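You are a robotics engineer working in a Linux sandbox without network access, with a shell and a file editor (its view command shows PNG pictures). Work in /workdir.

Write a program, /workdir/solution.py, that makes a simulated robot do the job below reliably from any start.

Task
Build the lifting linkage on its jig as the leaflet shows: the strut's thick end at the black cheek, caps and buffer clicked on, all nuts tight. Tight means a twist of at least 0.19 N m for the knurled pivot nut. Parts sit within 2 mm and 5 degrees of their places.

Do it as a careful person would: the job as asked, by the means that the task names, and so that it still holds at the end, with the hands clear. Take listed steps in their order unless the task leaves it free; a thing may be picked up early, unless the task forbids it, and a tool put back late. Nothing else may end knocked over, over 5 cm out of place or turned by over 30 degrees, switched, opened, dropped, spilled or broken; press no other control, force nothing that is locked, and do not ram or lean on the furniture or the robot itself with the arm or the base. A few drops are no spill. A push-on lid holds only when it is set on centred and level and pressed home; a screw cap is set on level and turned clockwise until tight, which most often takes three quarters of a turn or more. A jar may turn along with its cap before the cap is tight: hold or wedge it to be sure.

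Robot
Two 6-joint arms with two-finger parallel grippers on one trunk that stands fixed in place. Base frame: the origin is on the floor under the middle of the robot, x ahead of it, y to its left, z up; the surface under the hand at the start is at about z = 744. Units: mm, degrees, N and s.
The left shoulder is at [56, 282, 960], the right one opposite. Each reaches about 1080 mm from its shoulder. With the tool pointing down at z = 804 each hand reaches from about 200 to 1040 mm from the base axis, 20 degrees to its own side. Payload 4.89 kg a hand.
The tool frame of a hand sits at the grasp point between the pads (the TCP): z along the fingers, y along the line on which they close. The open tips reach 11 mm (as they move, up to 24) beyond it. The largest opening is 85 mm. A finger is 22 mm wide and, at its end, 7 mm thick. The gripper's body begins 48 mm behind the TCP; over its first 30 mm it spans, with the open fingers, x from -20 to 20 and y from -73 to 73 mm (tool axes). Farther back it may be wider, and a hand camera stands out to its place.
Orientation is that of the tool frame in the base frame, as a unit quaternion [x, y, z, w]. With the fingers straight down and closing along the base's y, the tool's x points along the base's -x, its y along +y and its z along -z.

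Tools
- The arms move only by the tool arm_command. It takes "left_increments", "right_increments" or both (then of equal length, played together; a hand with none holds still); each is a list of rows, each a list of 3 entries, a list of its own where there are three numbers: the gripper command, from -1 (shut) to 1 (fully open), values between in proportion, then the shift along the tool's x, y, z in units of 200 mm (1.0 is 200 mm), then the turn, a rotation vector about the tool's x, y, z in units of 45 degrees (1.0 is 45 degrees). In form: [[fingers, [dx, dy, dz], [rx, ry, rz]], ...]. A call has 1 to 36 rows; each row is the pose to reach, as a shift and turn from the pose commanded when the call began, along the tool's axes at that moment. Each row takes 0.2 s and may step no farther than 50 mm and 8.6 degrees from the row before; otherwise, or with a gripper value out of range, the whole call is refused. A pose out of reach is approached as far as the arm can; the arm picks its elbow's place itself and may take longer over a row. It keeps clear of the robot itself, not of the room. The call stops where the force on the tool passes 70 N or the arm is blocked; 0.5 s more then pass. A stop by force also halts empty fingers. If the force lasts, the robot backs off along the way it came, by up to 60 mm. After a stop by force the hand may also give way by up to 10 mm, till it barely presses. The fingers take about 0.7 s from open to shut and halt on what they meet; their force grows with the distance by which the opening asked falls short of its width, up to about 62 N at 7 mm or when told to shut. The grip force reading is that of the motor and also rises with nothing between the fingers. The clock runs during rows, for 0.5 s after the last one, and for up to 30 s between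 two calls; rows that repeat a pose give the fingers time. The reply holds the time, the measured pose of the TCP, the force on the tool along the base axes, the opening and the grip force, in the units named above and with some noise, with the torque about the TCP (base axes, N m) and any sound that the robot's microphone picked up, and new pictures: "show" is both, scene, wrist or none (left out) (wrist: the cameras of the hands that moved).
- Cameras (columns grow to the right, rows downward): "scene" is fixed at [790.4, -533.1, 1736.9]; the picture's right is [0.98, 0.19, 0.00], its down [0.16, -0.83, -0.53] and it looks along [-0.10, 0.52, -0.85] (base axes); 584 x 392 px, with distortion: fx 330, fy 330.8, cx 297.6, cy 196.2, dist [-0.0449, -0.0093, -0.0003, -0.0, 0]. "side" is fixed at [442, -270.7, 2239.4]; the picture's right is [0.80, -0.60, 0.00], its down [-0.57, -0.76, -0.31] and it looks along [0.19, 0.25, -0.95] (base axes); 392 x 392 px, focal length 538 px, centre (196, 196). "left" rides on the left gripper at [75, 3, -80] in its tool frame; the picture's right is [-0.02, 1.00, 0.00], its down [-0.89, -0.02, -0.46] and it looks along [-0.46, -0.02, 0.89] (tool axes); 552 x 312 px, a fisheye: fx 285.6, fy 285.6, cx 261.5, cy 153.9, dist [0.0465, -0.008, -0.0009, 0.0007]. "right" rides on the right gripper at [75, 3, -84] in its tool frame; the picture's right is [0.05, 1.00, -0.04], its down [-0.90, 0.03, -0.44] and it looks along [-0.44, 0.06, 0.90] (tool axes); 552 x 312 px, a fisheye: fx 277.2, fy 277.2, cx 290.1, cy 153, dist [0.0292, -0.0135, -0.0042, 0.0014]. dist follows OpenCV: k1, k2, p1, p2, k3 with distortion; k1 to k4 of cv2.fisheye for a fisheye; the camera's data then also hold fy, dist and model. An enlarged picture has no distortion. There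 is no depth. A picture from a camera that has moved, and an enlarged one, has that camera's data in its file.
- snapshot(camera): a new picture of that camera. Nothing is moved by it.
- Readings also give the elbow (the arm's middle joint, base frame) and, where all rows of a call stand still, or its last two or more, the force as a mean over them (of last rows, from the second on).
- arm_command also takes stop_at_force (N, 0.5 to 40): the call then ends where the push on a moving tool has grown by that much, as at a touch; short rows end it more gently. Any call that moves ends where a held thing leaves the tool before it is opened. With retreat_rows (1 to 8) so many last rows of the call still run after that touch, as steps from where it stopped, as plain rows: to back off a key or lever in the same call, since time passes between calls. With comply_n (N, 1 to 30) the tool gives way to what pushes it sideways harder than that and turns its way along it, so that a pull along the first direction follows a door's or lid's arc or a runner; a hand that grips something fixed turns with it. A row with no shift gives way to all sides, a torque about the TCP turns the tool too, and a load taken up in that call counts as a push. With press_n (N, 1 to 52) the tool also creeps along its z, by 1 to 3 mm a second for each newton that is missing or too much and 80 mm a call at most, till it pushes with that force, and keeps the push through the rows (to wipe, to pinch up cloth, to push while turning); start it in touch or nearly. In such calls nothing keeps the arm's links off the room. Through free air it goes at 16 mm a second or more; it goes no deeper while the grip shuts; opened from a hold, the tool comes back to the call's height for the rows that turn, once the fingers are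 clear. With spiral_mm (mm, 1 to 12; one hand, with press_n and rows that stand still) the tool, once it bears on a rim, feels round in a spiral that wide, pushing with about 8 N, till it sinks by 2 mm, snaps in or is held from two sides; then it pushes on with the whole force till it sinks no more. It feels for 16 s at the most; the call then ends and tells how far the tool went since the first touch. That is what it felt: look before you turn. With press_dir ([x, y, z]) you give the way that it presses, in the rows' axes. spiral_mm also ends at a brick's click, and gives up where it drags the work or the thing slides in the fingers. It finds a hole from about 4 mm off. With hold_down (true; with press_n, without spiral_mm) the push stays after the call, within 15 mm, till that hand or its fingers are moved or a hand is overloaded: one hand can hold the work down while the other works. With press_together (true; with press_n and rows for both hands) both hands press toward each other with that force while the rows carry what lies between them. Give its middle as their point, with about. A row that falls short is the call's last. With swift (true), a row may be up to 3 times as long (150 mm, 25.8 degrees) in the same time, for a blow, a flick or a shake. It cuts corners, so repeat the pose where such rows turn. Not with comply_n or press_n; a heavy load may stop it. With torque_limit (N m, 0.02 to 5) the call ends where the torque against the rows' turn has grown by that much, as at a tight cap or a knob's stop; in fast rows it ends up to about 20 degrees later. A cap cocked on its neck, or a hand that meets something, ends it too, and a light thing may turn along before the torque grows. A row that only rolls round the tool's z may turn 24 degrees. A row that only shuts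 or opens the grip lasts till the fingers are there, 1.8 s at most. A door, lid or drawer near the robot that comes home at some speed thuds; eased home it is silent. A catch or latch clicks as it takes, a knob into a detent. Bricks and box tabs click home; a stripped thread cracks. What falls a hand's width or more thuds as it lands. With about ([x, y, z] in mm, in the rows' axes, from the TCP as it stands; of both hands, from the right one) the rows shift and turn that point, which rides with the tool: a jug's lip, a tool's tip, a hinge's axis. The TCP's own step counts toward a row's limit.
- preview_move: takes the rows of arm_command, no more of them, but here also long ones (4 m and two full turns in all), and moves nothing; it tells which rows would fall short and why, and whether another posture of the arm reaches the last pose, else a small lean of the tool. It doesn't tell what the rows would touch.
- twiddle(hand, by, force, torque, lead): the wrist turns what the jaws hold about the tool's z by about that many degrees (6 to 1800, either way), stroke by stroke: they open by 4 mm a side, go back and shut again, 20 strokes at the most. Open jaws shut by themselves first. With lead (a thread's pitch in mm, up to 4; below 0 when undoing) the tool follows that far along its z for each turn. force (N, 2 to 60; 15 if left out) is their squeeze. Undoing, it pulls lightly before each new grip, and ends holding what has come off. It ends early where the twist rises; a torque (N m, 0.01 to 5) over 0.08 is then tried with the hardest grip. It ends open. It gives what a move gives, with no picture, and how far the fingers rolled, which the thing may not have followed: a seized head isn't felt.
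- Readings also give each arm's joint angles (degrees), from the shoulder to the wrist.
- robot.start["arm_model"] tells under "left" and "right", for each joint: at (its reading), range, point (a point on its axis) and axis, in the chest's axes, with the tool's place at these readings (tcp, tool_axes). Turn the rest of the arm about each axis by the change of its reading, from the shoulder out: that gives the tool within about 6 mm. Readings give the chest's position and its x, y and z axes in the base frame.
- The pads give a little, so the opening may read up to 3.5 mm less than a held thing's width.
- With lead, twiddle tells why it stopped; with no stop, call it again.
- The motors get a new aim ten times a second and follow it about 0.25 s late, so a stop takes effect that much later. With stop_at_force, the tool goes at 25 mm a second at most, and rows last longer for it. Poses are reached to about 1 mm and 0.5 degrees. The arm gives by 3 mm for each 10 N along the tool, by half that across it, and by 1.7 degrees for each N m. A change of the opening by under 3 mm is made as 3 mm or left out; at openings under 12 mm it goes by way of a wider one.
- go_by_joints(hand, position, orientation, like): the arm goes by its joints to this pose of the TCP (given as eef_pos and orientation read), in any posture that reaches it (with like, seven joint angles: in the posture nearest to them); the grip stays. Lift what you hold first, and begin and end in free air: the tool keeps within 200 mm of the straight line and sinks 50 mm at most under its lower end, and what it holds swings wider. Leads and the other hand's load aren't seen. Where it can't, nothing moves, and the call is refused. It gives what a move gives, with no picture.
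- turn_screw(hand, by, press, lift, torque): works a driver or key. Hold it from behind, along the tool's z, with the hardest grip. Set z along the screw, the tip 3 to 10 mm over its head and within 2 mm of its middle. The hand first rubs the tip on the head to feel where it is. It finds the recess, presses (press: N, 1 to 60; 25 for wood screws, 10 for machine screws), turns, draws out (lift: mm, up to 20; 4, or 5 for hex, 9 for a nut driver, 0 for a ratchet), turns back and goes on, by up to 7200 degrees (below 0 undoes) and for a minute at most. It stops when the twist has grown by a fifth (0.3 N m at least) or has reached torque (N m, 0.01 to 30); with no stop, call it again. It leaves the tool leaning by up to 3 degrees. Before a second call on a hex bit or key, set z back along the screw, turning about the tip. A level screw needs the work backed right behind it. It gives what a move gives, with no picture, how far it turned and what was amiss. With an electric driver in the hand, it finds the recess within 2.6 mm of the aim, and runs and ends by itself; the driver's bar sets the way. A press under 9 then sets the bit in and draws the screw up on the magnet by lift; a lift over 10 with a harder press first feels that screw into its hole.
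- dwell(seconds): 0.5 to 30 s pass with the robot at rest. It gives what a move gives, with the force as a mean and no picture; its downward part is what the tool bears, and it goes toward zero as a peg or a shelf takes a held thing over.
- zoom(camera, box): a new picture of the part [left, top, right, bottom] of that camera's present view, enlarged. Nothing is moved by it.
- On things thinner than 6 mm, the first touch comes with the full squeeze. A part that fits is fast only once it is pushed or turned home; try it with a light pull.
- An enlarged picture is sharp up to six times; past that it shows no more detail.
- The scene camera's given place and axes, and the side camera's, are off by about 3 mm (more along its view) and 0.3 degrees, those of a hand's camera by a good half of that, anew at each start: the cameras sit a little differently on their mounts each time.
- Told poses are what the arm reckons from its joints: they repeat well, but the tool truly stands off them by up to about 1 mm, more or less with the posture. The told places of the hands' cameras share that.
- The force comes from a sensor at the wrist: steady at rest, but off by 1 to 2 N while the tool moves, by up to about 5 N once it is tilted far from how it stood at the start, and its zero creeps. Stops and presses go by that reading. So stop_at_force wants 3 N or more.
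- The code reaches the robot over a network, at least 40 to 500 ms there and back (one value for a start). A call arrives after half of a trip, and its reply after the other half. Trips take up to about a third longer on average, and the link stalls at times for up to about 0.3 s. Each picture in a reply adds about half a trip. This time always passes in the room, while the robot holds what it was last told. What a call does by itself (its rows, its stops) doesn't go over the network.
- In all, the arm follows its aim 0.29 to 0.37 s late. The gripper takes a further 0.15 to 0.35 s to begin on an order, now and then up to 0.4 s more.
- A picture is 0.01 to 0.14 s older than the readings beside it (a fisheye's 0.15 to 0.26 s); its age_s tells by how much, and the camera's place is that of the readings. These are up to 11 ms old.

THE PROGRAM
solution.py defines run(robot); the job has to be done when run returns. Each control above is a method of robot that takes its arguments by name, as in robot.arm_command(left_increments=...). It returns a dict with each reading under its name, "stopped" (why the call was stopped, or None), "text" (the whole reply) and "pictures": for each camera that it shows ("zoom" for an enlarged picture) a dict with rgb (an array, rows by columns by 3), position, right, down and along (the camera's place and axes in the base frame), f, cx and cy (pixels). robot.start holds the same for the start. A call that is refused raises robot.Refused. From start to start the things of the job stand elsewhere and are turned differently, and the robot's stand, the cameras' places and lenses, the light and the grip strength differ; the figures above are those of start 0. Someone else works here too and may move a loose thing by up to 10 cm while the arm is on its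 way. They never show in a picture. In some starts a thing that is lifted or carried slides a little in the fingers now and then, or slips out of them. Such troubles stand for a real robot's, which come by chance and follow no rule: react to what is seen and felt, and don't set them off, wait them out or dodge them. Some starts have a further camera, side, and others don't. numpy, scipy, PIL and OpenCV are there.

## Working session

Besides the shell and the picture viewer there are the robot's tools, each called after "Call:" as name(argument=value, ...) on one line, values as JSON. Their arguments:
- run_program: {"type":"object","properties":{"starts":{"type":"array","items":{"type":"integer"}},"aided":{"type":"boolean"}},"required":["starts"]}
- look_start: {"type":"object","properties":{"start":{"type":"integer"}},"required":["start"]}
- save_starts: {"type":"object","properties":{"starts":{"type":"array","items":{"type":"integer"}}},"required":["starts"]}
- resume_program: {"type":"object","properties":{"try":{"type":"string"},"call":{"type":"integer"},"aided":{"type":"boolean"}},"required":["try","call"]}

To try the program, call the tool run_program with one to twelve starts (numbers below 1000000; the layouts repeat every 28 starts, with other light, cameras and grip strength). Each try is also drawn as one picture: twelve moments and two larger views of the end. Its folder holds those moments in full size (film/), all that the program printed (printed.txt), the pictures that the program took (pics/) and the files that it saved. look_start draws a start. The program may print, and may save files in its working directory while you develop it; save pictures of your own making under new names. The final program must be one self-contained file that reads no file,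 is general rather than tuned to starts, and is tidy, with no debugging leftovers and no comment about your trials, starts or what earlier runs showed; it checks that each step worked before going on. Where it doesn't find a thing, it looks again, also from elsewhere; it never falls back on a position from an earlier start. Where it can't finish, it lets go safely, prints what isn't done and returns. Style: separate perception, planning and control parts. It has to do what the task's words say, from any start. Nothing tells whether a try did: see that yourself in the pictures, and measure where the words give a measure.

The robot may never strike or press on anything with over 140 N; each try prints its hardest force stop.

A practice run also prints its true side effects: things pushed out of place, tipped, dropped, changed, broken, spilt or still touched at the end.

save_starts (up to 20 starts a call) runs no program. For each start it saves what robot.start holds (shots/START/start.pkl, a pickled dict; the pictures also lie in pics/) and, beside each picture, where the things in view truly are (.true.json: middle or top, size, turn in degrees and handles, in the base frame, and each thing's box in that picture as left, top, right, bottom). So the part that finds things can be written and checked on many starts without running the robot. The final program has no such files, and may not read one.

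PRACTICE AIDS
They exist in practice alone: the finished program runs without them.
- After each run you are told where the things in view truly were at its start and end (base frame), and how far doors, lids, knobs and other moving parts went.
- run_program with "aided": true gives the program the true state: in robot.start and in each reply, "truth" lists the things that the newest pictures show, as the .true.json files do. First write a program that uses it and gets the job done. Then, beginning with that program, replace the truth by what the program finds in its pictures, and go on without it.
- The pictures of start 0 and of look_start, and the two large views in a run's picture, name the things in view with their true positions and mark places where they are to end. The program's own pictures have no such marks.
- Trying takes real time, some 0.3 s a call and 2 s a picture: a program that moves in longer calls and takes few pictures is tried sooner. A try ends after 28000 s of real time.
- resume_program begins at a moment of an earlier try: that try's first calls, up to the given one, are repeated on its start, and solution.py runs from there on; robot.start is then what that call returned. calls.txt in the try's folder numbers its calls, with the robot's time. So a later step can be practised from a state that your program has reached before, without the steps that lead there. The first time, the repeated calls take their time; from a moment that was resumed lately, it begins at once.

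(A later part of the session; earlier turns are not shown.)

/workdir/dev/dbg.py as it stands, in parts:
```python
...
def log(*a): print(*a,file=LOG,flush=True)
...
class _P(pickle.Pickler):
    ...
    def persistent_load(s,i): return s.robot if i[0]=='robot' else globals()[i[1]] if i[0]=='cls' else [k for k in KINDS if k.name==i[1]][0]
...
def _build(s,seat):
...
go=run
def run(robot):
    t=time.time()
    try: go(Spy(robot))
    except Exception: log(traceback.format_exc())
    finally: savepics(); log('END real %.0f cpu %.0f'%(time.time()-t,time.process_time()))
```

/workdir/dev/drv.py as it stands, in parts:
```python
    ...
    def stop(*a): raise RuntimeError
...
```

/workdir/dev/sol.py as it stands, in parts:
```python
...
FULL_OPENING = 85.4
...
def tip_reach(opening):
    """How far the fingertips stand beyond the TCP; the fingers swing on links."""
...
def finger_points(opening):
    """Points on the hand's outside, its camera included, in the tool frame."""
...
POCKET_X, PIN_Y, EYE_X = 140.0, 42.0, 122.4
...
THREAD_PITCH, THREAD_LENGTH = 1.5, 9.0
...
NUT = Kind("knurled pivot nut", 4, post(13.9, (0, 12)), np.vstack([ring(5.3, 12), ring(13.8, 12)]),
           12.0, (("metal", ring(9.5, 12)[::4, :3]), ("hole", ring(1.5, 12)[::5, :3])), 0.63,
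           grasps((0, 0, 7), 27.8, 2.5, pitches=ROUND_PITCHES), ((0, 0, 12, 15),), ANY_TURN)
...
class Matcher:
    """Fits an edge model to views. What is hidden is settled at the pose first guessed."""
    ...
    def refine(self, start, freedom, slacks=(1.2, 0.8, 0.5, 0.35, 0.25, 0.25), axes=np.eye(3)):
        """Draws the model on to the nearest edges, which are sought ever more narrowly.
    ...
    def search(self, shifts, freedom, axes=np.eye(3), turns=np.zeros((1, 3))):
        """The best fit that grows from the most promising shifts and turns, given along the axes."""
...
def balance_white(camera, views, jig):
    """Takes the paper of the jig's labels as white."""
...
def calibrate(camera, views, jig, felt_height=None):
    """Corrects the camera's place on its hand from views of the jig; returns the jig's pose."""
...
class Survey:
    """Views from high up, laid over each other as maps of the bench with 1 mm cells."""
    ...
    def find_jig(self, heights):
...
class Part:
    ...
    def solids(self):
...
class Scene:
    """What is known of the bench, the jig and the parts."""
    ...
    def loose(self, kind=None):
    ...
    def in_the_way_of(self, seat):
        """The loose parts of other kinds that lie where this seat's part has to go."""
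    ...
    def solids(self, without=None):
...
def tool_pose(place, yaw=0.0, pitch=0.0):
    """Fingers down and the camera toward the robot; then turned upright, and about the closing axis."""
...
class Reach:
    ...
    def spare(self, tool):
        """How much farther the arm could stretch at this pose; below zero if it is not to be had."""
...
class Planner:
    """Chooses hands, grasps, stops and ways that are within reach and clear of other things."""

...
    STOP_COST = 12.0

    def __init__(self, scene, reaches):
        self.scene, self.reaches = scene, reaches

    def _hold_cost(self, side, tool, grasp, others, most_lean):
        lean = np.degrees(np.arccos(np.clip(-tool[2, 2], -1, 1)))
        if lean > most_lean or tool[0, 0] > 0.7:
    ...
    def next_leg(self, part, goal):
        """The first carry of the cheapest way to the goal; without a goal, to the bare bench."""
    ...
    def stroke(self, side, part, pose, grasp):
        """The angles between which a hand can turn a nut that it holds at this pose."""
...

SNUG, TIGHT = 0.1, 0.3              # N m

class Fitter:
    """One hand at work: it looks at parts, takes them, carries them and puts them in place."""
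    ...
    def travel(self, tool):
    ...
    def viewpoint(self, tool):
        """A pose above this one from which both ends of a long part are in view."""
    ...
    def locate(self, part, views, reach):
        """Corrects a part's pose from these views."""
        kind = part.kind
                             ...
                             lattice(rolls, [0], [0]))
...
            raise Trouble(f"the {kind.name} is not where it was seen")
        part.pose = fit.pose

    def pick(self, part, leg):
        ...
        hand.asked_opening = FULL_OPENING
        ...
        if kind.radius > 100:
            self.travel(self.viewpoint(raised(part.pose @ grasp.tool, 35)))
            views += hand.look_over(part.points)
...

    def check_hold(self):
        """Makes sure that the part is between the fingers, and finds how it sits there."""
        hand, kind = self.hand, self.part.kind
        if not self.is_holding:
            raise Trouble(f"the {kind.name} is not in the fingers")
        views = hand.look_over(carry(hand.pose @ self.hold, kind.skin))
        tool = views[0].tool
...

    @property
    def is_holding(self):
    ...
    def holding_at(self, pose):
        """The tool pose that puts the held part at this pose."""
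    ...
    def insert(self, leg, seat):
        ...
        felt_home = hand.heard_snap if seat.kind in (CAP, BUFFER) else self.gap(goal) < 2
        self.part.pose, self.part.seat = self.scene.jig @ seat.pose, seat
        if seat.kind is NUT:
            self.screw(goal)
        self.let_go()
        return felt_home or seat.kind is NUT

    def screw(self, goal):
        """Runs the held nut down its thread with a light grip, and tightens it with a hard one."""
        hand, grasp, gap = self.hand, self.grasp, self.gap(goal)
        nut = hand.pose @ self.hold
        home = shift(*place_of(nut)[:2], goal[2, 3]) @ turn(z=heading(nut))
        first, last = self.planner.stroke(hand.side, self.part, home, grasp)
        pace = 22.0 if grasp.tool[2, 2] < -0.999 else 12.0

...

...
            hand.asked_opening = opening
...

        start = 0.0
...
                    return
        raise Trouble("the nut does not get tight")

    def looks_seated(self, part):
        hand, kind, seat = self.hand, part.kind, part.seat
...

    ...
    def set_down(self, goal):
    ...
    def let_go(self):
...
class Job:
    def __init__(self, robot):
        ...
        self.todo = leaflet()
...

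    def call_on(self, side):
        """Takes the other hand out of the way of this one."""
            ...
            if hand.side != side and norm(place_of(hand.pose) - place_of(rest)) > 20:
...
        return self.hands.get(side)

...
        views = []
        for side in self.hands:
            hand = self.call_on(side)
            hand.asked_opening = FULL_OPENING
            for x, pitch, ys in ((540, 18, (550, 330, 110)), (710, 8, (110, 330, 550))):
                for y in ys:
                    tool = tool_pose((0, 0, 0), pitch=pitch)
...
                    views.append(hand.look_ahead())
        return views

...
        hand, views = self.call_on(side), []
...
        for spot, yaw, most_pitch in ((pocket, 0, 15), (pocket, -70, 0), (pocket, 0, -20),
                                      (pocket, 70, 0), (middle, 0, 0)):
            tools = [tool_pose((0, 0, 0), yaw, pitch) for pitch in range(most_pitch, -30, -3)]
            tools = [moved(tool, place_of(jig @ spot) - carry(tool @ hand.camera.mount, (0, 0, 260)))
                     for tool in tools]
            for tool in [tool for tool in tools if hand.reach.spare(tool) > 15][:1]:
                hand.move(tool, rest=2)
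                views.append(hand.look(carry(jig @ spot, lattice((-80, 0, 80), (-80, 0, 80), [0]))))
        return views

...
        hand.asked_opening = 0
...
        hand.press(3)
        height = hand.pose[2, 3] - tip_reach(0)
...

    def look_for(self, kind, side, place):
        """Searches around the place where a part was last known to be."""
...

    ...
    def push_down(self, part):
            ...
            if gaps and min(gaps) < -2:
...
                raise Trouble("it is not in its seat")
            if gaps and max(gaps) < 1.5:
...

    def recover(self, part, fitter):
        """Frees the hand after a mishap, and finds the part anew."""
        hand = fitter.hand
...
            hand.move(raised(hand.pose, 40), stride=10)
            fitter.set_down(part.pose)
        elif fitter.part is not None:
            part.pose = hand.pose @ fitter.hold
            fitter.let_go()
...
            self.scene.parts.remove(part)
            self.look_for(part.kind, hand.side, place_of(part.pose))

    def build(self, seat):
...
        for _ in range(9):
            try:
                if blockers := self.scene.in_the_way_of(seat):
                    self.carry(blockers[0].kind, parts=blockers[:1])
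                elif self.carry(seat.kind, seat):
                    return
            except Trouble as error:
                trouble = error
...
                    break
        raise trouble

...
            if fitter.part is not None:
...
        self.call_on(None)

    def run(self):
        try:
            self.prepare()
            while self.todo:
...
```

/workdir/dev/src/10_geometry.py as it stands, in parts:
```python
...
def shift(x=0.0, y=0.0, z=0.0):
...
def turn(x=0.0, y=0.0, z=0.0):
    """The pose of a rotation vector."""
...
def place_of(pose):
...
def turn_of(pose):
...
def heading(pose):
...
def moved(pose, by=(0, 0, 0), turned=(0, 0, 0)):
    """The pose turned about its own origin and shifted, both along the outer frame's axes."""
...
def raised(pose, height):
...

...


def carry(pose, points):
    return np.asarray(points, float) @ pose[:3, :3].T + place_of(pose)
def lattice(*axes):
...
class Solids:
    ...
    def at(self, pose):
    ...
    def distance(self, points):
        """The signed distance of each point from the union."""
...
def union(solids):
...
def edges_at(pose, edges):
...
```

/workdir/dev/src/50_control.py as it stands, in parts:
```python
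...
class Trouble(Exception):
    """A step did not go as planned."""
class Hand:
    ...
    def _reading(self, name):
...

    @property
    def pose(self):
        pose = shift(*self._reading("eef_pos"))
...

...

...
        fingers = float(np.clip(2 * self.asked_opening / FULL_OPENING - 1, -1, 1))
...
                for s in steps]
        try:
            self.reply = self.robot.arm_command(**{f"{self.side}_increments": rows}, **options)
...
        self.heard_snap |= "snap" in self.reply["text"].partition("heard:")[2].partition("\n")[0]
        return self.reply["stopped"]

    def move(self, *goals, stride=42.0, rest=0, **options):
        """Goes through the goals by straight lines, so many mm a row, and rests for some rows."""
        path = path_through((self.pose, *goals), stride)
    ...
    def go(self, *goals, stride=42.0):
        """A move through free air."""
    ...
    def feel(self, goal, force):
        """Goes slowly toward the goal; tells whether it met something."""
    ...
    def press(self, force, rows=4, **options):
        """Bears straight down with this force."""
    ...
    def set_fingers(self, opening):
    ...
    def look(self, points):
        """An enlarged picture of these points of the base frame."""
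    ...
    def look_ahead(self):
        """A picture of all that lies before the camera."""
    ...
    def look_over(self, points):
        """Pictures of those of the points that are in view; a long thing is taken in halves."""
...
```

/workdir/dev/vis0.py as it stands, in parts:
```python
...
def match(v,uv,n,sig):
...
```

```bash
cd /workdir; python3 - <<'E'
p='dev/src/55_fitter.py'; s=open(p).read()
a=s.index('    def screw(self, goal):'); b=s.index('    def looks_seated')
s=s[:a]+'''    def screw(self, goal):
        """Runs the held nut down its thread with a light grip, and tightens it with a hard one."""
        hand, grasp, gap = self.hand, self.grasp, self.gap(goal)
        nut = hand.pose @ self.hold
        home = shift(*place_of(nut)[:2], goal[2, 3]) @ turn(z=heading(nut))
        first, last = self.planner.stroke(hand.side, self.part, home, grasp)
        pace = 22.0 if grasp.tool[2, 2] < -0.999 else 12.0

        def tool_at(angle):
            return self.holding_at(raised(home, max(gap - 0.5, 0)) @ turn(z=angle))

        def sweep(opening, start, end):
            angles = np.linspace(start, end, int(np.ceil(abs(end - start) / pace)) + 1)
            hand.asked_opening = opening
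            hand.play([tool_at(angle) for angle in angles], origin=tool_at(start), swift=True)
            return hand.twist_about(place_of(home))

        start = 0.0
        while gap > -4 and first - last > 25:
            twist = sweep(grasp.width - 2, start, last)
            gap -= THREAD_PITCH * (start - last) / 360
            idle, start = sweep(grasp.opening, last, first), first
            log('   stroke', round(gap,1), first, last, '%.2f %.2f'%(twist, idle))
            if norm(place_of(hand.pose) - place_of(tool_at(first))) > 1:
                hand.go(tool_at(first))
            for angle in np.arange(first, first - 15, -1.5) if twist - idle > SNUG else ():
                if sweep(0, angle, angle - 1.5) - idle > TIGHT:
                    return
        raise Trouble("the nut does not get tight")

'''+s[b:]
s=s.replace("SNUG, TIGHT = 0.08, 0.3  ","SNUG, TIGHT = 0.1, 0.3   ")
a=s.index('    def check_hold(self):'); b=s.index('    @property\n    def is_holding')
s=s[:a]+'''    def check_hold(self):
        """Makes sure that the part is between the fingers, and finds how it sits there."""
        hand, kind = self.hand, self.part.kind
        if not self.is_holding:
            raise Trouble(f"the {kind.name} is not in the fingers")
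        views = hand.look_over(carry(hand.pose @ self.hold, kind.skin))
        tool = views[0].tool
        pads, axes, spin = tool @ shift(z=15), tool[:3, :3], 0 if kind.is_round else 1
        on_pads = inv(pads) @ tool @ self.hold
        matcher = Matcher(views, edges_at(on_pads, kind.edges), pads, kind.solids.at(tool @ self.hold))
        still = matcher.refine(pads, (0.5, 1, 0.3, 0.5, 1, spin), axes=axes)
        slid = matcher.search(lattice(np.r_[-8:9], [0], np.r_[-4:11:2]), (3, 0.7, 3, 0.5, 5, spin), axes,
                              lattice([0], np.r_[-18:19:2], [0]))
        if max(still.support, slid.support) < 0.35:
            raise Trouble(f"the {kind.name} has turned in the fingers")
        self.hold = inv(tool) @ (slid if slid.support > still.support + 0.08 else still).pose @ on_pads

'''+s[b:]
s=s.replace("        if fit.support < 0.35:\n            raise Trouble(f\"the {kind.name} is not where","        if fit.support < 0.45:\n            raise Trouble(f\"the {kind.name} is not where")
s=s.replace("self.travel(self.viewpoint(raised(part.pose @ grasp.tool, 35)))","self.travel(self.viewpoint(raised(part.pose @ grasp.tool, 35)))")
open(p,'w').write(s)

p='dev/src/50_control.py'; s=open(p).read()
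a=s.index('    @property\n    def twist'); b=s.index('    def move(self')
s=s[:a]+'''    def twist_about(self, point):
        """The torque on the tool, in N m, about the upright through this point."""
        lever = (place_of(self.pose) - point) / 1000
        return (self._reading("wrist_torque") + np.cross(lever, self._reading("contact_force")))[2]

    def play(self, poses, origin=None, **options):
        """Plays these poses as rows from the present pose; returns why the call stopped, if it did."""
        fingers = float(np.clip(2 * self.asked_opening / FULL_OPENING - 1, -1, 1))
        steps = [inv(self.pose if origin is None else origin) @ pose for pose in poses]
        rows = [[fingers, (place_of(s) / 200).round(7).tolist(), (turn_of(s) / 45).round(7).tolist()]
                for s in steps]
        try:
            self.reply = self.robot.arm_command(**{f"{self.side}_increments": rows}, **options)
        except self.robot.Refused as refusal:
            raise Trouble(f"the {self.side} arm refused to move ({refusal})") from refusal
        self.heard_snap |= "snap" in self.reply["text"].partition("heard:")[2].partition("\\n")[0]
        return self.reply["stopped"]

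'''+s[b:]
open(p,'w').write(s)

p='dev/src/45_planner.py'; s=open(p).read()
s=s.replace("HOVER = 55.0","HOVER = 65.0")
open(p,'w').write(s)

p='dev/src/60_job.py'; s=open(p).read()
a=s.index('    def overview(self):'); b=s.index('    def look_for')
s=s[:a]+'''    def overview(self, height=1190):
        """Views of the whole bench, with the cameras at this height."""
        views = []
        for side in self.hands:
            hand = self.call_on(side)
            hand.asked_opening = FULL_OPENING
            for x, pitch, ys in ((540, 18, (550, 330, 110)), (710, 8, (110, 330, 550))):
                for y in ys:
                    tool = tool_pose((0, 0, 0), pitch=pitch)
                    hand.move(moved(tool, (x, hand.sign * y, height) - place_of(tool @ hand.camera.mount)), rest=2)
                    views.append(hand.look_ahead())
        return views

    def view_jig(self, side, jig):
        """Views of the jig from several sides, by which to calibrate this hand's camera."""
        hand, views = self.call_on(side), []
        end = np.sign(jig[1, 0]) * hand.sign
        pocket, middle = shift(end * POCKET_X), shift(end * 50, -20)
        for spot, yaw, most_pitch in ((pocket, 0, 15), (pocket, -70, 0), (pocket, 0, -20),
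                                      (pocket, 70, 0), (middle, 0, 0)):
            tools = [tool_pose((0, 0, 0), yaw, pitch) for pitch in range(most_pitch, -30, -3)]
            tools = [moved(tool, place_of(jig @ spot) - carry(tool @ hand.camera.mount, (0, 0, 260)))
                     for tool in tools]
            for tool in [tool for tool in tools if hand.reach.spare(tool) > 15][:1]:
                hand.move(tool, rest=2)
                views.append(hand.look(carry(jig @ spot, lattice((-80, 0, 80), (-80, 0, 80), [0]))))
        return views

    def touch_jig(self, side):
        """The height at which this hand feels a bare spot of the jig."""
        hand, scene = self.call_on(side), self.scene
        spots = carry(scene.jig, lattice((-75, -40, 0, 40, 75), (0, -35, 35), [tip_reach(0)]))
        tools = [tool_pose(spot) for spot in sorted(spots, key=lambda spot: spot[0] / 3 - hand.sign * spot[1])]
        parts = union(part.solids for part in scene.parts)
        tool = max(tools, key=lambda tool: min(parts.distance(carry(tool, finger_points(0))).min(), 15))
        hand.asked_opening = 0
        hand.go(raised(tool, 75), raised(tool, 20))
        if not hand.feel(raised(tool, -8), 4):
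            raise Trouble("the jig is not felt where it was seen")
        hand.press(3)
        height = hand.pose[2, 3] - tip_reach(0)
        hand.go(raised(tool, 80))
        return height if abs(height - scene.jig[2, 3]) < 4 else None

    def prepare(self):
        """Finds the jig and the parts, and calibrates both hands on the jig."""
        for height in (1190, 1150, 1230):
            overview = self.overview(height)
            if (jig := Survey(overview).find_jig((742, 758))) is None:
                continue
            views = {side: self.view_jig(side, jig) for side in reversed(self.hands)}
            jigs = {side: calibrate(hand.camera, views[side], jig) for side, hand in self.hands.items()}
            if all(found is not None for found in jigs.values()):
                break
        else:
            raise Trouble("the jig is not found")
        for side, hand in self.hands.items():
            balance_white(hand.camera, views[side], jigs[side])
        self.scene = Scene(midway(*jigs.values()), Survey(overview))
        for side, hand in self.hands.items():
            felt = calibrate(hand.camera, views[side], jigs[side], self.touch_jig(side))
            jigs[side] = jigs[side] if felt is None else felt
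        self.scene = Scene(midway(*jigs.values()), Survey(overview))
        self.planner = Planner(self.scene, {side: hand.reach for side, hand in self.hands.items()})
        self.fitters = {side: Fitter(hand, self.scene, self.planner, jigs[side])
                        for side, hand in self.hands.items()}

'''+s[b:]
a=s.index('    def recover(self'); b=s.index('def run(robot)')
s=s[:a]+'''    def recover(self, part, fitter):
        """Frees the hand after a mishap, and finds the part anew."""
        hand = fitter.hand
        if fitter.is_holding and part.seat is None:
            hand.move(raised(hand.pose, 40), stride=10)
            fitter.set_down(part.pose)
        elif fitter.part is not None:
            part.pose = hand.pose @ fitter.hold
            fitter.let_go()
        if part.seat is None:
            self.scene.parts.remove(part)
            self.look_for(part.kind, hand.side, place_of(part.pose))

    def build(self, seat):
        trouble = Trouble("there is no way to its seat")
        for _ in range(9):
            try:
                if blockers := self.scene.in_the_way_of(seat):
                    self.carry(blockers[0].kind, parts=blockers[:1])
                elif self.carry(seat.kind, seat):
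                    return
            except Trouble as error:
                trouble = error
                if (any(part.seat is seat for part in self.scene.parts)
                        or any(fitter.part for fitter in self.fitters.values())):
                    break
        raise trouble

    def withdraw(self):
        """Leaves both hands empty and well clear of the work."""
        for fitter in self.fitters.values():
            if fitter.part is not None:
                fitter.hand.feel(raised(fitter.hand.pose, -150), 6)
                fitter.hand.set_fingers(fitter.grasp.opening)
                fitter.hand.move(raised(fitter.hand.pose, 70), stride=15)
        self.call_on(None)

    def run(self):
        try:
            self.prepare()
            while self.todo:
                self.build(self.todo[0])
                self.todo.pop(0)
        except Trouble as trouble:
            print(f"Stopped: {trouble}. Not done: {', '.join(map(str, self.todo))}.")
        self.withdraw()


'''+s[b:]
s=s.replace("        self.scene = self.planner = self.fitters = None\n","        self.scene = self.planner = None\n        self.fitters = {}\n")
s=s.replace('''                raise Trouble("it is not in its seat")''','''                part.seat = None
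                raise Trouble("it is not in its seat")''')
s=s.replace("hand.move(moved(hand.pose, (-60, 0, 50)), rest)","hand.move(raised(hand.pose, 30), moved(hand.pose, (-60, 0, 70)), rest)")
open(p,'w').write(s)

p='dev/src/55_fitter.py'; s=open(p).read()
s=s.replace('''        if seat.kind is NUT:
            self.screw(goal)
        self.part.pose, self.part.seat = self.scene.jig @ seat.pose, seat
''','''        self.part.pose, self.part.seat = self.scene.jig @ seat.pose, seat
        if seat.kind is NUT:
            self.screw(goal)
''')
open(p,'w').write(s)
p='dev/src/10_geometry.py'; s=open(p).read()
s=s.replace('''def carry(pose, points):''','''def midway(first, second):
    return moved(first, (place_of(second) - place_of(first)) / 2, turn_of(second @ inv(first)) / 2)


def carry(pose, points):''')
open(p,'w').write(s)
E
cat > dev/nonut.py <<'E'
_lf=leaflet
def leaflet(): return _lf()[:15]
_b2=Job.build
def _b3(s,seat):
    if seat.kind is NUT:
        import gzip
        log('SEAT 14 end call',NCALL[0])
        with gzip.open('state14.pkl','wb',compresslevel=1) as z: _P(z).dump(s)
        for st in _lf()[14:]:
            log('  nutplan',[ (l.side[0],round(float(l.cost),1),bool(l.is_last)) if (l:=s.planner.next_leg(p,s.scene.jig@st.pose)) else None for p in s.scene.loose(NUT)])
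        return
    return _b2(s,seat)
Job.build=_b3
E
sed -i "s/18-len(s.todo)/[str(x) for x in _ALL].index(str(seat))/g; s/^_jb=Job.build/_jb=Job.build; _ALL=leaflet()/" dev/dbg.py
python3 dev/build.py dbg nonut && python3 -c "
import ast;ast.parse(open('solution.py').read())"; python3 -m pyflakes dev/sol.py 2>&1 | head
```

```text
python3.13: No module named pyflakes
```

Call:
run_program(starts=[8,10,12,13])

```text
start 8: the program ran to its end; ended at 730 s after 437 calls; force stops 0; side effects: none; picture: runs/017_start8/film.png
truly, at the start (base frame, mm): pinned column cheek middle [830.0, 144.0, 759.0], turned -74.0 degrees; outer column cheek middle [758.0, -541.0, 748.0], turned -135.0 degrees; flanged bush middle [629.0, -526.0, 744.0], turned -21.0 degrees; flanged bush middle [693.0, -375.0, 744.0], turned -112.0 degrees; pinned head cheek middle [907.0, -383.0, 759.0], turned 50.0 degrees; outer head cheek middle [864.0, 225.0, 748.0], turned -10.0 degrees; flanged bush middle [657.0, -136.0, 744.0], turned 167.0 degrees; flanged bush middle [611.0, -400.0, 744.0], turned 76.0 degrees; gas strut middle [599.0, -222.0, 748.0], turned -32.0 degrees; linkage bar middle [590.0, 53.0, 742.0], turned -102.0 degrees; linkage bar middle [675.0, 72.0, 742.0], turned -95.0 degrees; eye cap middle [517.0, -471.0, 736.0], turned 44.0 degrees; knurled pivot nut middle [638.0, 293.0, 737.0], turned -146.0 degrees; knurled pivot nut middle [807.0, 358.0, 737.0], turned -60.0 degrees; eye cap middle [746.0, -377.0, 736.0], turned 19.0 degrees; knurled pivot nut middle [591.0, -327.0, 737.0], turned -111.0 degrees
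truly, at the end (base frame, mm): pinned column cheek middle [811.0, -14.0, 769.0], turned -103.0 degrees; outer column cheek middle [812.0, -13.0, 779.0], turned -103.0 degrees; flanged bush middle [771.0, -4.0, 762.0], turned -49.0 degrees; flanged bush middle [708.0, -277.0, 762.0], turned -139.0 degrees; pinned head cheek middle [749.0, -286.0, 769.0], turned -103.0 degrees; outer head cheek middle [749.0, -286.0, 779.0], turned -103.0 degrees; flanged bush middle [790.0, -296.0, 762.0], turned 156.0 degrees; flanged bush middle [852.0, -23.0, 762.0], turned 60.0 degrees; gas strut middle [780.0, -150.0, 760.0], turned -98.0 degrees; linkage bar middle [822.0, -159.0, 763.0], turned -103.0 degrees; linkage bar middle [740.0, -140.0, 763.0], turned -103.0 degrees; eye cap middle [798.0, -29.0, 769.0], turned -59.0 degrees; knurled pivot nut middle [638.0, 293.0, 737.0], turned -146.0 degrees; knurled pivot nut middle [807.0, 358.0, 737.0], turned -60.0 degrees; eye cap middle [762.0, -271.0, 769.0], turned -68.0 degrees; knurled pivot nut middle [591.0, -327.0, 737.0], turned -111.0 degrees

start 10: the program ran to its end; ended at 688 s after 355 calls; force stops 0; side effects: none; picture: runs/017_start10/film.png
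truly, at the start (base frame, mm): pinned column cheek middle [907.0, -43.0, 776.0], turned 105.0 degrees; outer column cheek middle [971.0, -199.0, 763.0], turned -124.0 degrees; flanged bush middle [580.0, -65.0, 760.0], turned -161.0 degrees; flanged bush middle [665.0, 91.0, 760.0], turned -104.0 degrees; pinned head cheek middle [761.0, 468.0, 776.0], turned 70.0 degrees; outer head cheek middle [778.0, 609.0, 763.0], turned 131.0 degrees; flanged bush middle [668.0, -228.0, 760.0], turned 16.0 degrees; flanged bush middle [619.0, 155.0, 760.0], turned 178.0 degrees; gas strut middle [624.0, 5.0, 762.0], turned -156.0 degrees; linkage bar middle [544.0, 300.0, 759.0], turned -79.0 degrees; linkage bar middle [641.0, 360.0, 759.0], turned -98.0 degrees; eye cap middle [745.0, -45.0, 752.0], turned 38.0 degrees; knurled pivot nut middle [553.0, 642.0, 754.0], turned -88.0 degrees; knurled pivot nut middle [610.0, 618.0, 754.0], turned 177.0 degrees; eye cap middle [809.0, -10.0, 752.0], turned -178.0 degrees; knurled pivot nut middle [788.0, -119.0, 754.0], turned -76.0 degrees
truly, at the end (base frame, mm): pinned column cheek middle [772.0, 344.0, 786.0], turned -80.0 degrees; outer column cheek middle [971.0, -199.0, 763.0], turned -124.0 degrees; flanged bush middle [731.0, 337.0, 778.0], turned -166.0 degrees; flanged bush middle [813.0, 352.0, 778.0], turned -109.0 degrees; pinned head cheek middle [820.0, 68.0, 786.0], turned -80.0 degrees; outer head cheek middle [778.0, 609.0, 763.0], turned 131.0 degrees; flanged bush middle [779.0, 61.0, 778.0], turned 57.0 degrees; flanged bush middle [862.0, 76.0, 778.0], turned 173.0 degrees; gas strut middle [796.0, 207.0, 777.0], turned -75.0 degrees; linkage bar middle [840.0, 211.0, 802.0], turned -80.0 degrees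; linkage bar middle [641.0, 360.0, 759.0], turned -98.0 degrees; eye cap middle [765.0, 325.0, 786.0], turned -56.0 degrees; knurled pivot nut middle [553.0, 642.0, 754.0], turned -88.0 degrees; knurled pivot nut middle [610.0, 618.0, 754.0], turned 177.0 degrees; eye cap middle [827.0, 88.0, 786.0], turned -123.0 degrees; knurled pivot nut middle [788.0, -119.0, 754.0], turned -76.0 degrees
Stopped: it does not go right down. Not done: linkage bar on the rear bushes, linkage bar on the front bushes, outer column cheek on its pins, outer head cheek on its pins, knurled pivot nut on the rear column pin.

start 12: the program ran to its end; ended at 624 s after 396 calls; force stops 0; side effects: none; picture: runs/017_start12/film.png
truly, at the start (base frame, mm): pinned column cheek middle [752.0, 194.0, 767.0], turned -117.0 degrees; outer column cheek middle [771.0, 279.0, 755.0], turned 173.0 degrees; flanged bush middle [549.0, -161.0, 751.0], turned -13.0 degrees; flanged bush middle [514.0, -315.0, 751.0], turned 31.0 degrees; pinned head cheek middle [698.0, -366.0, 767.0], turned -89.0 degrees; outer head cheek middle [635.0, -503.0, 755.0], turned -3.0 degrees; flanged bush middle [883.0, -261.0, 751.0], turned -90.0 degrees; flanged bush middle [510.0, -226.0, 751.0], turned -66.0 degrees; gas strut middle [439.0, -223.0, 753.0], turned -87.0 degrees; linkage bar middle [543.0, 103.0, 750.0], turned -100.0 degrees; linkage bar middle [631.0, 165.0, 750.0], turned -104.0 degrees; eye cap middle [566.0, 342.0, 743.0], turned 110.0 degrees; knurled pivot nut middle [601.0, 384.0, 745.0], turned 132.0 degrees; knurled pivot nut middle [631.0, -297.0, 745.0], turned -65.0 degrees; eye cap middle [559.0, -317.0, 743.0], turned 175.0 degrees; knurled pivot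 nut middle [421.0, -406.0, 745.0], turned -177.0 degrees
truly, at the end (base frame, mm): pinned column cheek middle [742.0, 50.0, 777.0], turned -100.0 degrees; outer column cheek middle [742.0, 50.0, 786.0], turned 80.0 degrees; flanged bush middle [783.0, 43.0, 769.0], turned -22.0 degrees; flanged bush middle [701.0, 57.0, 769.0], turned 7.0 degrees; pinned head cheek middle [695.0, -226.0, 777.0], turned -100.0 degrees; outer head cheek middle [695.0, -226.0, 786.0], turned -100.0 degrees; flanged bush middle [654.0, -219.0, 769.0], turned -86.0 degrees; flanged bush middle [736.0, -233.0, 769.0], turned -91.0 degrees; gas strut middle [718.0, -88.0, 768.0], turned -95.0 degrees; linkage bar middle [760.0, -95.0, 771.0], turned -100.0 degrees; linkage bar middle [678.0, -82.0, 771.0], turned -100.0 degrees; eye cap middle [729.0, 34.0, 777.0], turned 11.0 degrees; knurled pivot nut middle [601.0, 384.0, 745.0], turned 132.0 degrees; knurled pivot nut middle [631.0, -297.0, 745.0], turned -65.0 degrees; eye cap middle [708.0, -210.0, 777.0], turned 150.0 degrees; knurled pivot nut middle [421.0, -406.0, 745.0], turned -177.0 degrees

start 13: the program ran to its end; ended at 686 s after 422 calls; force stops 0; side effects: none; picture: runs/017_start13/film.png
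truly, at the start (base frame, mm): pinned column cheek middle [830.0, 66.0, 766.0], turned 57.0 degrees; outer column cheek middle [888.0, 184.0, 754.0], turned 70.0 degrees; flanged bush middle [635.0, -202.0, 750.0], turned 83.0 degrees; flanged bush middle [638.0, -155.0, 750.0], turned 6.0 degrees; pinned head cheek middle [681.0, -486.0, 766.0], turned 83.0 degrees; outer head cheek middle [712.0, -600.0, 754.0], turned -139.0 degrees; flanged bush middle [557.0, -226.0, 750.0], turned -11.0 degrees; flanged bush middle [561.0, -535.0, 750.0], turned 38.0 degrees; gas strut middle [473.0, -251.0, 747.0], turned 75.0 degrees; linkage bar middle [592.0, 40.0, 749.0], turned -91.0 degrees; linkage bar middle [661.0, 31.0, 749.0], turned -96.0 degrees; eye cap middle [652.0, -664.0, 742.0], turned 126.0 degrees; knurled pivot nut middle [651.0, 270.0, 744.0], turned 171.0 degrees; knurled pivot nut middle [779.0, 259.0, 744.0], turned -111.0 degrees; eye cap middle [501.0, -483.0, 742.0], turned 29.0 degrees; knurled pivot nut middle [457.0, -616.0, 744.0], turned -111.0 degrees
truly, at the end (base frame, mm): pinned column cheek middle [779.0, -69.0, 776.0], turned -102.0 degrees; outer column cheek middle [779.0, -68.0, 785.0], turned 78.0 degrees; flanged bush middle [760.0, -351.0, 768.0], turned 68.0 degrees; flanged bush middle [678.0, -333.0, 768.0], turned -36.0 degrees; pinned head cheek middle [719.0, -342.0, 776.0], turned -102.0 degrees; outer head cheek middle [719.0, -342.0, 785.0], turned -103.0 degrees; flanged bush middle [738.0, -60.0, 768.0], turned -33.0 degrees; flanged bush middle [820.0, -78.0, 768.0], turned 23.0 degrees; gas strut middle [749.0, -205.0, 767.0], turned -98.0 degrees; linkage bar middle [709.0, -196.0, 770.0], turned -102.0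 degrees; linkage bar middle [791.0, -214.0, 770.0], turned -102.0 degrees; knurled pivot nut middle [651.0, 270.0, 744.0], turned 171.0 degrees; knurled pivot nut middle [779.0, 259.0, 744.0], turned -111.0 degrees; eye cap middle [732.0, -327.0, 776.0], turned -28.0 degrees; knurled pivot nut middle [457.0, -616.0, 744.0], turned -111.0 degrees; knurled pivot nut middle [579.0, -403.0, 744.0], turned -149.0 degrees
```

```bash
cd /workdir; cat > tools/sum.py <<'E'
import sys,re,glob
for run in sys.argv[1:]:
  for d in sorted(glob.glob('/workdir/runs/'+run+('' if 'start' in run else '_*')),key=lambda d:int(d.split('start')[1])):
    out=[]; cur=-1; still=None
    for l in open(d+'/log.txt'):
        l=l.rstrip()
        if l.startswith('SEAT'): cur=int(l.split()[1])
        elif l.startswith('TROUBLE'): out.append('%d:T'%cur+l[16:90])
        elif l.startswith('END'): out.append(l)
        elif l.startswith(' LEG'):
            c=float(re.search(r'cost ([\d.]+)',l)[1])
            if ' stop ' in l: out.append('%d:stop(%s,%.0f)'%(cur,l.split()[2],c))
            elif c>12: out.append('%d:cost%.0f'%(cur,c))
        elif 'pushed' in l: out.append('%d:'%cur+re.sub(' +',' ',l.strip()))
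        elif 'nutplan' in l and ('False' in l or 'None' in l): out.append(l.strip())
        elif re.search('thud|crack|left the|slid |overload|70 N|blocked|slip',l): out.append('%d:%s %s'%(cur,l.split()[0],re.sub(r'.* o [-\d.]+ [-\d.]+ ','',l)[:110]))
        elif 'check_hold' in l and l.startswith('   F'):
            s=float(l.split()[3])
            if still is None: still=s
            else:
                if s>still+0.08: out.append('%d:slid %s %.2f>%.2f %s'%(cur,l.split()[0],s,still,re.sub(' +',' ',l[l.index('['):])))
                still=None
        elif re.match(r'\S*(Error|Exception)',l): out.append(l[:150])
    print(d.split('/')[-1],'; '.join(out))
E
python3 tools/sum.py 017
```

```text
017_start8 0:T('there is no way to its seat',); 1:T('there is no way to its seat',); 1:stop(gas,1); 2:T('there is no way to its seat',); 3:T('there is no way to its seat',); 4:T('there is no way to its seat',); 5:T('there is no way to its seat',); 6:T('there is no way to its seat',); 7:T('there is no way to its seat',); 8:T('there is no way to its seat',); 9:T('there is no way to its seat',); 10:T('there is no way to its seat',); 10:slid F125 0.81>0.72 [ 1.42 4.77 -4.7 ] [ 2.2 -0.46 -0.38]; 10:pushed [21.85 1.35]; 10:pushed [-0.15 -0.55]; 11:T('there is no way to its seat',); 11:slid F135 0.82>0.70 [-0.1 -1.05 -6.83] [ 0.29 -0.03 -0.02]; 11:pushed [ 1.75 -0.55]; 11:pushed [-0.55 -0.65]; 12:T('there is no way to its seat',); 13:T('there is no way to its seat',); 13:stop(outer,14); nutplan [('r', 2.1, True), ('l', 14.7, False), ('r', 2.1, True), ('r', 5.5, True)]; END real 883 cpu 65
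017_start10 0:T('there is no way to its seat',); 0:cost19; 1:T('there is no way to its seat',); 2:T('there is no way to its seat',); 2:pushed [ 0.22 -0.08]; 3:T('there is no way to its seat',); 4:T('there is no way to its seat',); 4:cost12; 5:T('there is no way to its seat',); 5:T('the buffer is not in the fingers',); 6:T('there is no way to its seat',); 7:T('there is no way to its seat',); 8:T('there is no way to its seat',); 9:T('there is no way to its seat',); 10:T('there is no way to its seat',); 10:slid F119 0.85>0.67 [-1.04 3.85 -5.71] [-0.8 -0.18 0.06]; 10:pushed [22.22 22.22]; 10:pushed [22.12 22.02]; 10:pushed [22.32 22.22]; 10:T('it does not go right down',); END real 807 cpu 49
017_start12 0:T('there is no way to its seat',); 1:T('there is no way to its seat',); 2:T('there is no way to its seat',); 3:T('there is no way to its seat',); 4:T('there is no way to its seat',); 5:T('there is no way to its seat',); 5:pushed [0.41]; 6:T('there is no way to its seat',); 7:T('there is no way to its seat',); 8:T('there is no way to its seat',); 9:T('there is no way to its seat',); 10:T('there is no way to its seat',); 11:T('there is no way to its seat',); 11:slid F130 0.82>0.69 [ 0.6 1.89 -3.36] [-0.06 0.03 0.02]; 11:pushed [-0.49 -0.49]; 12:T('there is no way to its seat',); 13:T('there is no way to its seat',); END real 716 cpu 57
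017_start13 0:T('there is no way to its seat',); 0:cost12; 1:T('there is no way to its seat',); 2:T('there is no way to its seat',); 3:T('there is no way to its seat',); 4:T('there is no way to its seat',); 5:T('there is no way to its seat',); 6:T('there is no way to its seat',); 7:T('there is no way to its seat',); 8:T('there is no way to its seat',); 9:T('there is no way to its seat',); 10:T('there is no way to its seat',); 10:slid F118 0.89>0.66 [ 0.93 6.95 -3.04] [0.07 0.01 0.07]; 10:pushed [22.12 22.02]; 10:pushed [ 1.62 -0.48]; 10:pushed [-0.58 -0.38]; 11:T('there is no way to its seat',); 11:slid F126 0.93>0.67 [-0.14 5.99 -3.16] [ 0.21 -0.03 0.11]; 11:pushed [22.12 22.02]; 11:pushed [ 1.32 -0.48]; 12:T('there is no way to its seat',); 13:T('there is no way to its seat',); nutplan [('r', 2.1, True), ('l', 14.6, False), ('r', 5.3, True), ('r', 2.1, True)]; END real 977 cpu 58
```

```bash
cd /workdir; sed -i "s/elif l.startswith('TROUBLE'):/elif l.startswith('TROUBLE') and 'no way to its' not in l:/" tools/sum.py; python3 tools/lg.py 017_start10 10 2 170 | head -52; cd dev; cat showfit.py | head -40; python3 showfit.py 017_start10 2 0.6 115 119 120
```

```text
SEAT 10 linkage bar on the rear bushes call 294 cpu 47 {'snapshot': 2, 'arm_command': 370, 'zoom': 99} t= 543.3
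TROUBLE Trouble ('there is no way to its seat',)
 #295 r 21 r3 p [416.9,-559.0,1086.1] F [0.2,-0.6,-0.1] o 26.4 0.1
 LEG left linkage bar last cost 3.6 w 26 [544. 300. 746.] [0. 0. -79.] -> [836.8 214. 767.9] [-0. -0. -80.]
 #296 l 14 r2 p [526.2,389.6,942.2] F [-0.3,0.6,0.9] o 85.2 0.0
 F113 locate sup 0.79 n 346 [-0.7 0.22 0.98] [-0.06 0.02 -0.07]
 #299 l 8 r2 p [543.9,300.5,838.9] F [-0.1,0.3,1.0] o 32.5 0.0
 F114 locate sup 0.70 n 524 [0.11 -0.03 -0.21] [-0.08 0.14 0.04]
 #302 l 5 r1 p [543.5,300.8,796.4] F [0.2,0.8,1.1] o 32.5 0.1
 F115 locate sup 0.66 n 618 [0.08 -0.03 -0.14] [-0.05 0.01 0. ]
 #305 l 6 {stop_at_force: 6.0} r1 p [543.3,300.1,774.4] F [-1.0,0.3,1.1] o 32.5 0.0
 #306 l 2 r1 p [543.1,300.1,774.4] F [-0.7,0.0,1.4] o 26.0 79.7
 F116 check_hold sup 0.77 n 54 [-0. -0.27 -0.06] [-0. 0.46 0.15]
 F117 check_hold sup 0.79 n 54 [-0.52 2.94 -2.4 ] [0.06 0.02 -0.14]
 #308 l 5 r2 p [543.6,300.1,798.6] F [0.0,0.3,-5.0] o 26.0 79.7
 F118 check_hold sup 0.67 n 59 [-0. -0.03 -0.04] [0. 0.09 0. ]
 F119 check_hold sup 0.85 n 59 [-1.04 3.85 -5.71] [-0.8 -0.18 0.06]
 #310 l 17 r4 p [838.4,210.4,853.3] F [0.1,1.4,-4.6] o 26.0 80.4
 F120 check_hold sup 0.83 n 62 [-0. -0.01 0.07] [-0.01 0.02 -0. ]
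 F121 check_hold sup 0.80 n 62 [0.78 -4.96 0.47] [2.12 0.39 0.17]
 F122 locate_jig sup 0.65 n 863 [-0.07 -0.18 0. ] [0. 0. -0.01]
 #314 l 4 r2 p [837.8,209.5,826.4] F [0.3,0.5,-3.5] o 26.0 79.9
 #315 l 3 r1 p [837.9,210.6,827.0] F [0.0,-0.1,-3.5] o 26.0 79.3
 #316 l 3 r1 p [837.7,209.8,826.5] F [0.3,0.8,-3.9] o 26.0 79.5
 gap 25.10
 #317 l 7 {stop_at_force: 8.0} r4 p [838.3,210.2,817.6] F [-0.9,0.4,-2.0] o 26.0 79.8 stopped in row 6 (left hand): the force on the tool changed by as much as was asked;
 gap 16.15
 #318 l 14 {press_n: 52.0} r11 p [838.3,210.1,817.5] F [-10.7,4.0,47.6] o 26.0 79.5
 #319 l 4 {press_n: 2.0} r5 p [837.6,210.0,817.4] F [0.4,0.6,0.2] o 26.0 79.4
 gap 15.95
 gap 15.95
 #320 l 2 r5 p [837.5,210.0,817.4] F [-0.7,0.6,0.3] o 33.2 0.2
 #321 l 5 r1 p [837.0,209.3,851.8] F [-0.2,0.9,-0.1] o 33.2 0.1
 #322 l 7 r2 p [818.0,330.3,849.0] F [-0.5,0.7,0.9] o 0.0 58.6
 #323 l 9 {stop_at_force: 6.0} r2 p [817.1,330.0,836.7] F [0.0,0.8,2.1] o 0.0 66.1 stopped in row 5 (left hand): the force on the tool changed by as much as was asked; th
 #324 l 16 {press_n: 52.0} r13 p [817.9,330.4,836.4] F [-11.9,1.9,52.6] o 0.0 69.4
 #325 l 16 {press_n: 52.0} r15 p [818.0,330.4,836.4] F [-11.8,1.8,52.5] o 0.0 69.6
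 #326 l 4 {press_n: 2.0} r7 p [817.9,330.4,836.7] F [-0.6,1.3,3.8] o 0.0 70.1
 #327 l 5 r3 p [817.1,330.2,880.9] F [0.3,0.8,0.4] o 0.0 57.6
 #328 l 10 r2 p [858.4,98.0,849.3] F [-0.5,1.5,0.3] o 0.0 58.7
 #329 l 9 {stop_at_force: 6.0} r3 p [858.3,98.2,836.7] F [-0.5,1.1,2.0] o 0.0 58.1 stopped in row 6 (left hand): the force on the tool changed by as much as was asked; th
 #330 l 16 {press_n: 52.0} r14 p [858.6,98.3,836.5] F [-13.5,5.6,51.4] o 0.0 69.1
 #331 l 4 {press_n: 2.0} r6 p [858.8,98.3,836.7] F [-0.9,1.1,4.6] o 0.0 69.9
 #332 l 5 r3 p [858.8,98.1,880.0] F [-0.2,0.6,0.7] o 0.0 58.1
 pushed [22.22 22.22]
 #333 l 10 r2 p [816.8,330.2,847.9] F [0.0,1.3,0.2] o 0.0 58.4
 #334 l 9 {stop_at_force: 6.0} r3 p [816.7,330.0,836.7] F [0.3,0.5,1.6] o 0.0 69.5 stopped in row 5 (left hand): the force on the tool changed by as much as was asked; th
 #335 l 16 {press_n: 52.0} r15 p [818.3,330.5,836.3] F [-10.6,0.4,51.7] o 0.0 69.4
 #336 l 16 {press_n: 52.0} r17 p [818.4,330.5,836.3] F [-10.7,0.3,51.7] o 0.0 69.2
 #337 l 4 {press_n: 2.0} r6 p [818.1,330.5,836.6] F [1.6,0.3,4.9] o 0.0 58.3
 #338 l 5 r3 p [817.6,330.6,880.1] F [-0.3,1.0,0.5] o 0.0 58.1
 #339 l 10 r2 p [856.9,98.0,849.2] F [0.0,0.6,0.9] o 0.0 58.7
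from load import *
run=sys.argv[1]; V,C=load(run); V={v.n:v for v in V if v}; F=pickle.load(open('/workdir/runs/%s/fits.pkl'%run,'rb')); ims=[]
for a in sys.argv[4:]:
    if a[0]=='n': im=V[int(a[1:])].rgb[...,::-1].copy(); cv2.putText(im,a,(3,14),0,.5,(0,255,255)); ims.append(im); continue
    i,*sel=a.split(':'); f=F[int(i)]
    for k,(n,e) in enumerate(zip(f['views'],f['edges'])):
        if sel and str(k) not in sel: continue
        im=draw(V[n],[(np.float64(e),f['pose'],(255,0,255))])[...,::-1].copy(); cv2.putText(im,'F%s n%d'%(i,n),(3,14),0,.5,(0,255,255)); ims.append(im)
mont(ims,'/workdir/view/a.png',int(sys.argv[2]),float(sys.argv[3]))
```

View /workdir/view/a.png

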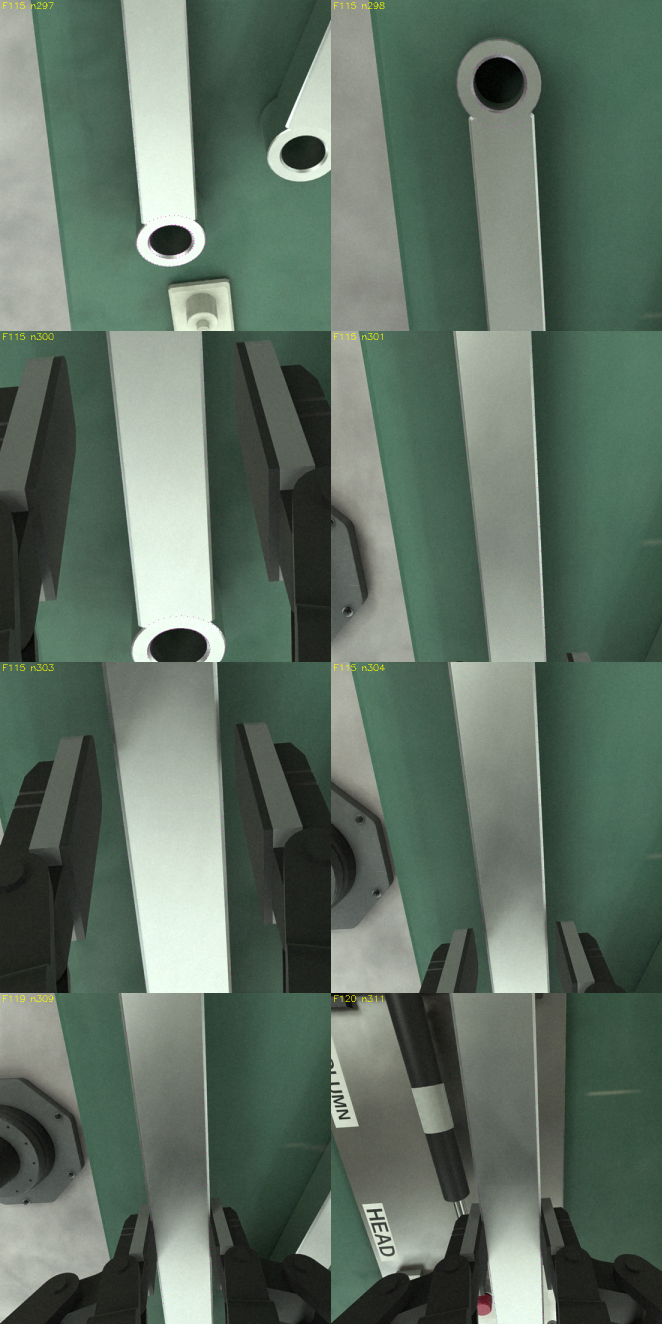

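```bash
cd /workdir; python3 tools/lg.py 017_start10 5 2 210 | head -30;  python3 tools/lg.py 017_start10 2 1 150 | grep -A3 -B8 looks_seated; python3 tools/lg.py 017_start12 5 1 170 | tail -14
```

```text
SEAT 5 buffer on its peg call 180 cpu 40 {'snapshot': 2, 'arm_command': 219, 'zoom': 60} t= 349.6
TROUBLE Trouble ('there is no way to its seat',)
 LEG left buffer last cost 3.8 w 19 [711. -163. 747.] [-0. -0. -0.] -> [768.7 358.3 764.7] [-0. -0. 40.]
 #181 l 11 r2 p [711.7,-163.8,841.1] F [-0.2,0.9,0.6] o 26.0 0.2
 F56 locate sup 0.93 n 117 [-0.29 0.88 0.13] [-0. 0. -0.]
 #183 l 5 r1 p [710.7,-162.4,798.8] F [0.6,-0.2,0.4] o 26.0 0.0
 F57 locate sup 0.52 n 234 [-0.03 0. 0.06] [0. 0. -0.]
 #185 l 6 {stop_at_force: 6.0} r1 p [710.8,-162.3,776.6] F [0.4,0.6,0.5] o 26.0 0.0
 #186 l 2 r1 p [711.0,-162.3,776.9] F [0.5,0.6,0.3] o 0.0 61.3
TROUBLE Trouble ('the buffer is not in the fingers',)
 #187 l 2 r1 p [711.0,-162.3,776.9] F [0.6,0.7,0.5] o 26.0 0.0
 #188 l 5 r1 p [710.6,-162.3,811.9] F [0.7,0.2,-0.5] o 26.0 0.1
 #189 l 10 r2 p [581.3,-212.4,1046.5] F [0.0,0.3,-0.3] o 85.2 0.1
 #191 l 8 r2 p [620.9,-91.9,1047.2] F [-0.2,0.8,-0.7] o 85.2 0.0
 #193 l 6 r1 p [671.1,-132.8,1046.9] F [-0.7,0.2,-0.5] o 85.2 0.0
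 LEG left buffer last cost 3.3 w 19 [692. -107. 747.] [0. -0. 0.] -> [768.7 358.3 764.7] [-0. -0. 40.]
 #195 l 9 r2 p [691.0,-106.7,840.6] F [0.3,1.2,0.5] o 26.0 0.2
 F58 locate sup 0.91 n 117 [-0.72 0.38 0.26] [-0. 0. -0.]
 #197 l 5 r1 p [690.9,-106.5,799.0] F [0.4,1.1,0.7] o 26.0 0.2
 F59 locate sup 0.85 n 234 [-0.03 -0.07 -0.07] [-0. 0. -0.]
 #199 l 6 {stop_at_force: 6.0} r1 p [691.0,-106.6,775.7] F [-0.5,0.8,0.4] o 26.0 0.1
 #200 l 2 r2 p [691.0,-106.6,775.7] F [0.0,1.0,0.6] o 18.9 79.1
 F60 check_hold sup 0.83 n 117 [0.2 0.36 0.04] [-0.16 0.21 -0. ]
 F61 check_hold sup 0.83 n 117 [-0.26 0.35 0.03] [0.16 0.32 -0. ]
 #202 l 5 r2 p [691.0,-106.3,801.2] F [0.3,0.8,0.4] o 18.9 79.3
 F62 check_hold sup 0.82 n 102 [0.01 -0.03 0.03] [-0.09 0.13 -0. ]
 F63 check_hold sup 0.82 n 102 [0.08 -0.03 -0.15] [0.08 0.24 0. ]
 #204 l 21 r5 p [771.2,358.6,833.6] F [0.5,0.5,0.5] o 18.9 80.0
 F64 check_hold sup 0.82 n 103 [-0. 0.01 0.01] [-0.05 0.08 -0. ]
 F65 check_hold sup 0.82 n 103 [0.03 0.03 -0.07] [-0.01 0.09 -0. ]
 F30 check_hold sup 0.70 n 161 [0.42 -1.65 1.62] [-0.51 -0.13 0.06]
 F31 locate_jig sup 0.67 n 179 [-0.38 -0.4 0. ] [0. 0. 0.06]
 gap 18.40
 #121 l 5 {stop_at_force: 8.0} r1 p [787.7,236.1,791.8] F [0.7,0.3,-0.5] o 18.9 79.7
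 gap -1.44
 gap -1.44
 gap -1.44
 F32 locate_jig sup 0.69 n 430 [0.32 0.56 0. ] [0. 0. 0.07]
 F33 looks_seated sup 0.49 n 459 [-0.1 0.01 -0.96] [0.85 -1.05 0. ]
 #128 l 7 {stop_at_force: 6.0} r2 p [772.5,293.8,809.8] F [0.6,-0.4,3.5] o 0.0 69.4
 #129 l 6 {press_n: 15.0} r4 p [772.9,293.8,809.7] F [-2.3,0.1,14.5] o 0.0 69.5
 #130 l 4 {press_n: 2.0} r3 p [772.9,293.8,809.8] F [0.3,-0.1,2.9] o 0.0 69.6
 F62 check_hold sup 0.77 n 117 [0.46 -0. -0.64] [-0.02 0.06 0. ]
 F63 check_hold sup 0.75 n 117 [-0.07 -0.01 0.09] [-0.01 0.02 -0. ]
 F64 check_hold sup 0.77 n 117 [0.46 0.17 -0.66] [0.01 0.01 -0. ]
 F65 locate_jig sup 0.65 n 493 [0.26 -0.71 -0. ] [-0. 0. 0.08]
 gap 11.85
 #194 r 4 {stop_at_force: 8.0} r2 p [744.1,64.0,787.8] F [-0.7,-0.6,4.5] o 18.9 57.7
 gap 1.25
 #195 r 6 {press_n: 52.0} r3 p [745.6,64.8,780.7] F [-8.2,-6.7,43.9] o 18.2 57.9
 #196 r 4 {press_n: 2.0} r3 p [744.6,64.2,781.0] F [1.4,0.5,2.5] o 18.2 57.2
 gap -5.55
 #201 l 6 {stop_at_force: 6.0} r2 p [744.5,63.9,801.9] F [-0.7,1.5,1.5] o 0.0 41.5 stopped in row 6 (left hand): the force on the tool changed by as much as was asked; th
 #202 l 6 {press_n: 52.0} r3 p [744.6,63.8,800.5] F [-13.5,6.6,49.8] o 0.0 47.3 heard: snap
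 #203 l 4 {press_n: 2.0} r2 p [744.6,63.8,800.9] F [-1.7,1.4,3.1] o 0.0 47.8
 pushed [0.41]
```

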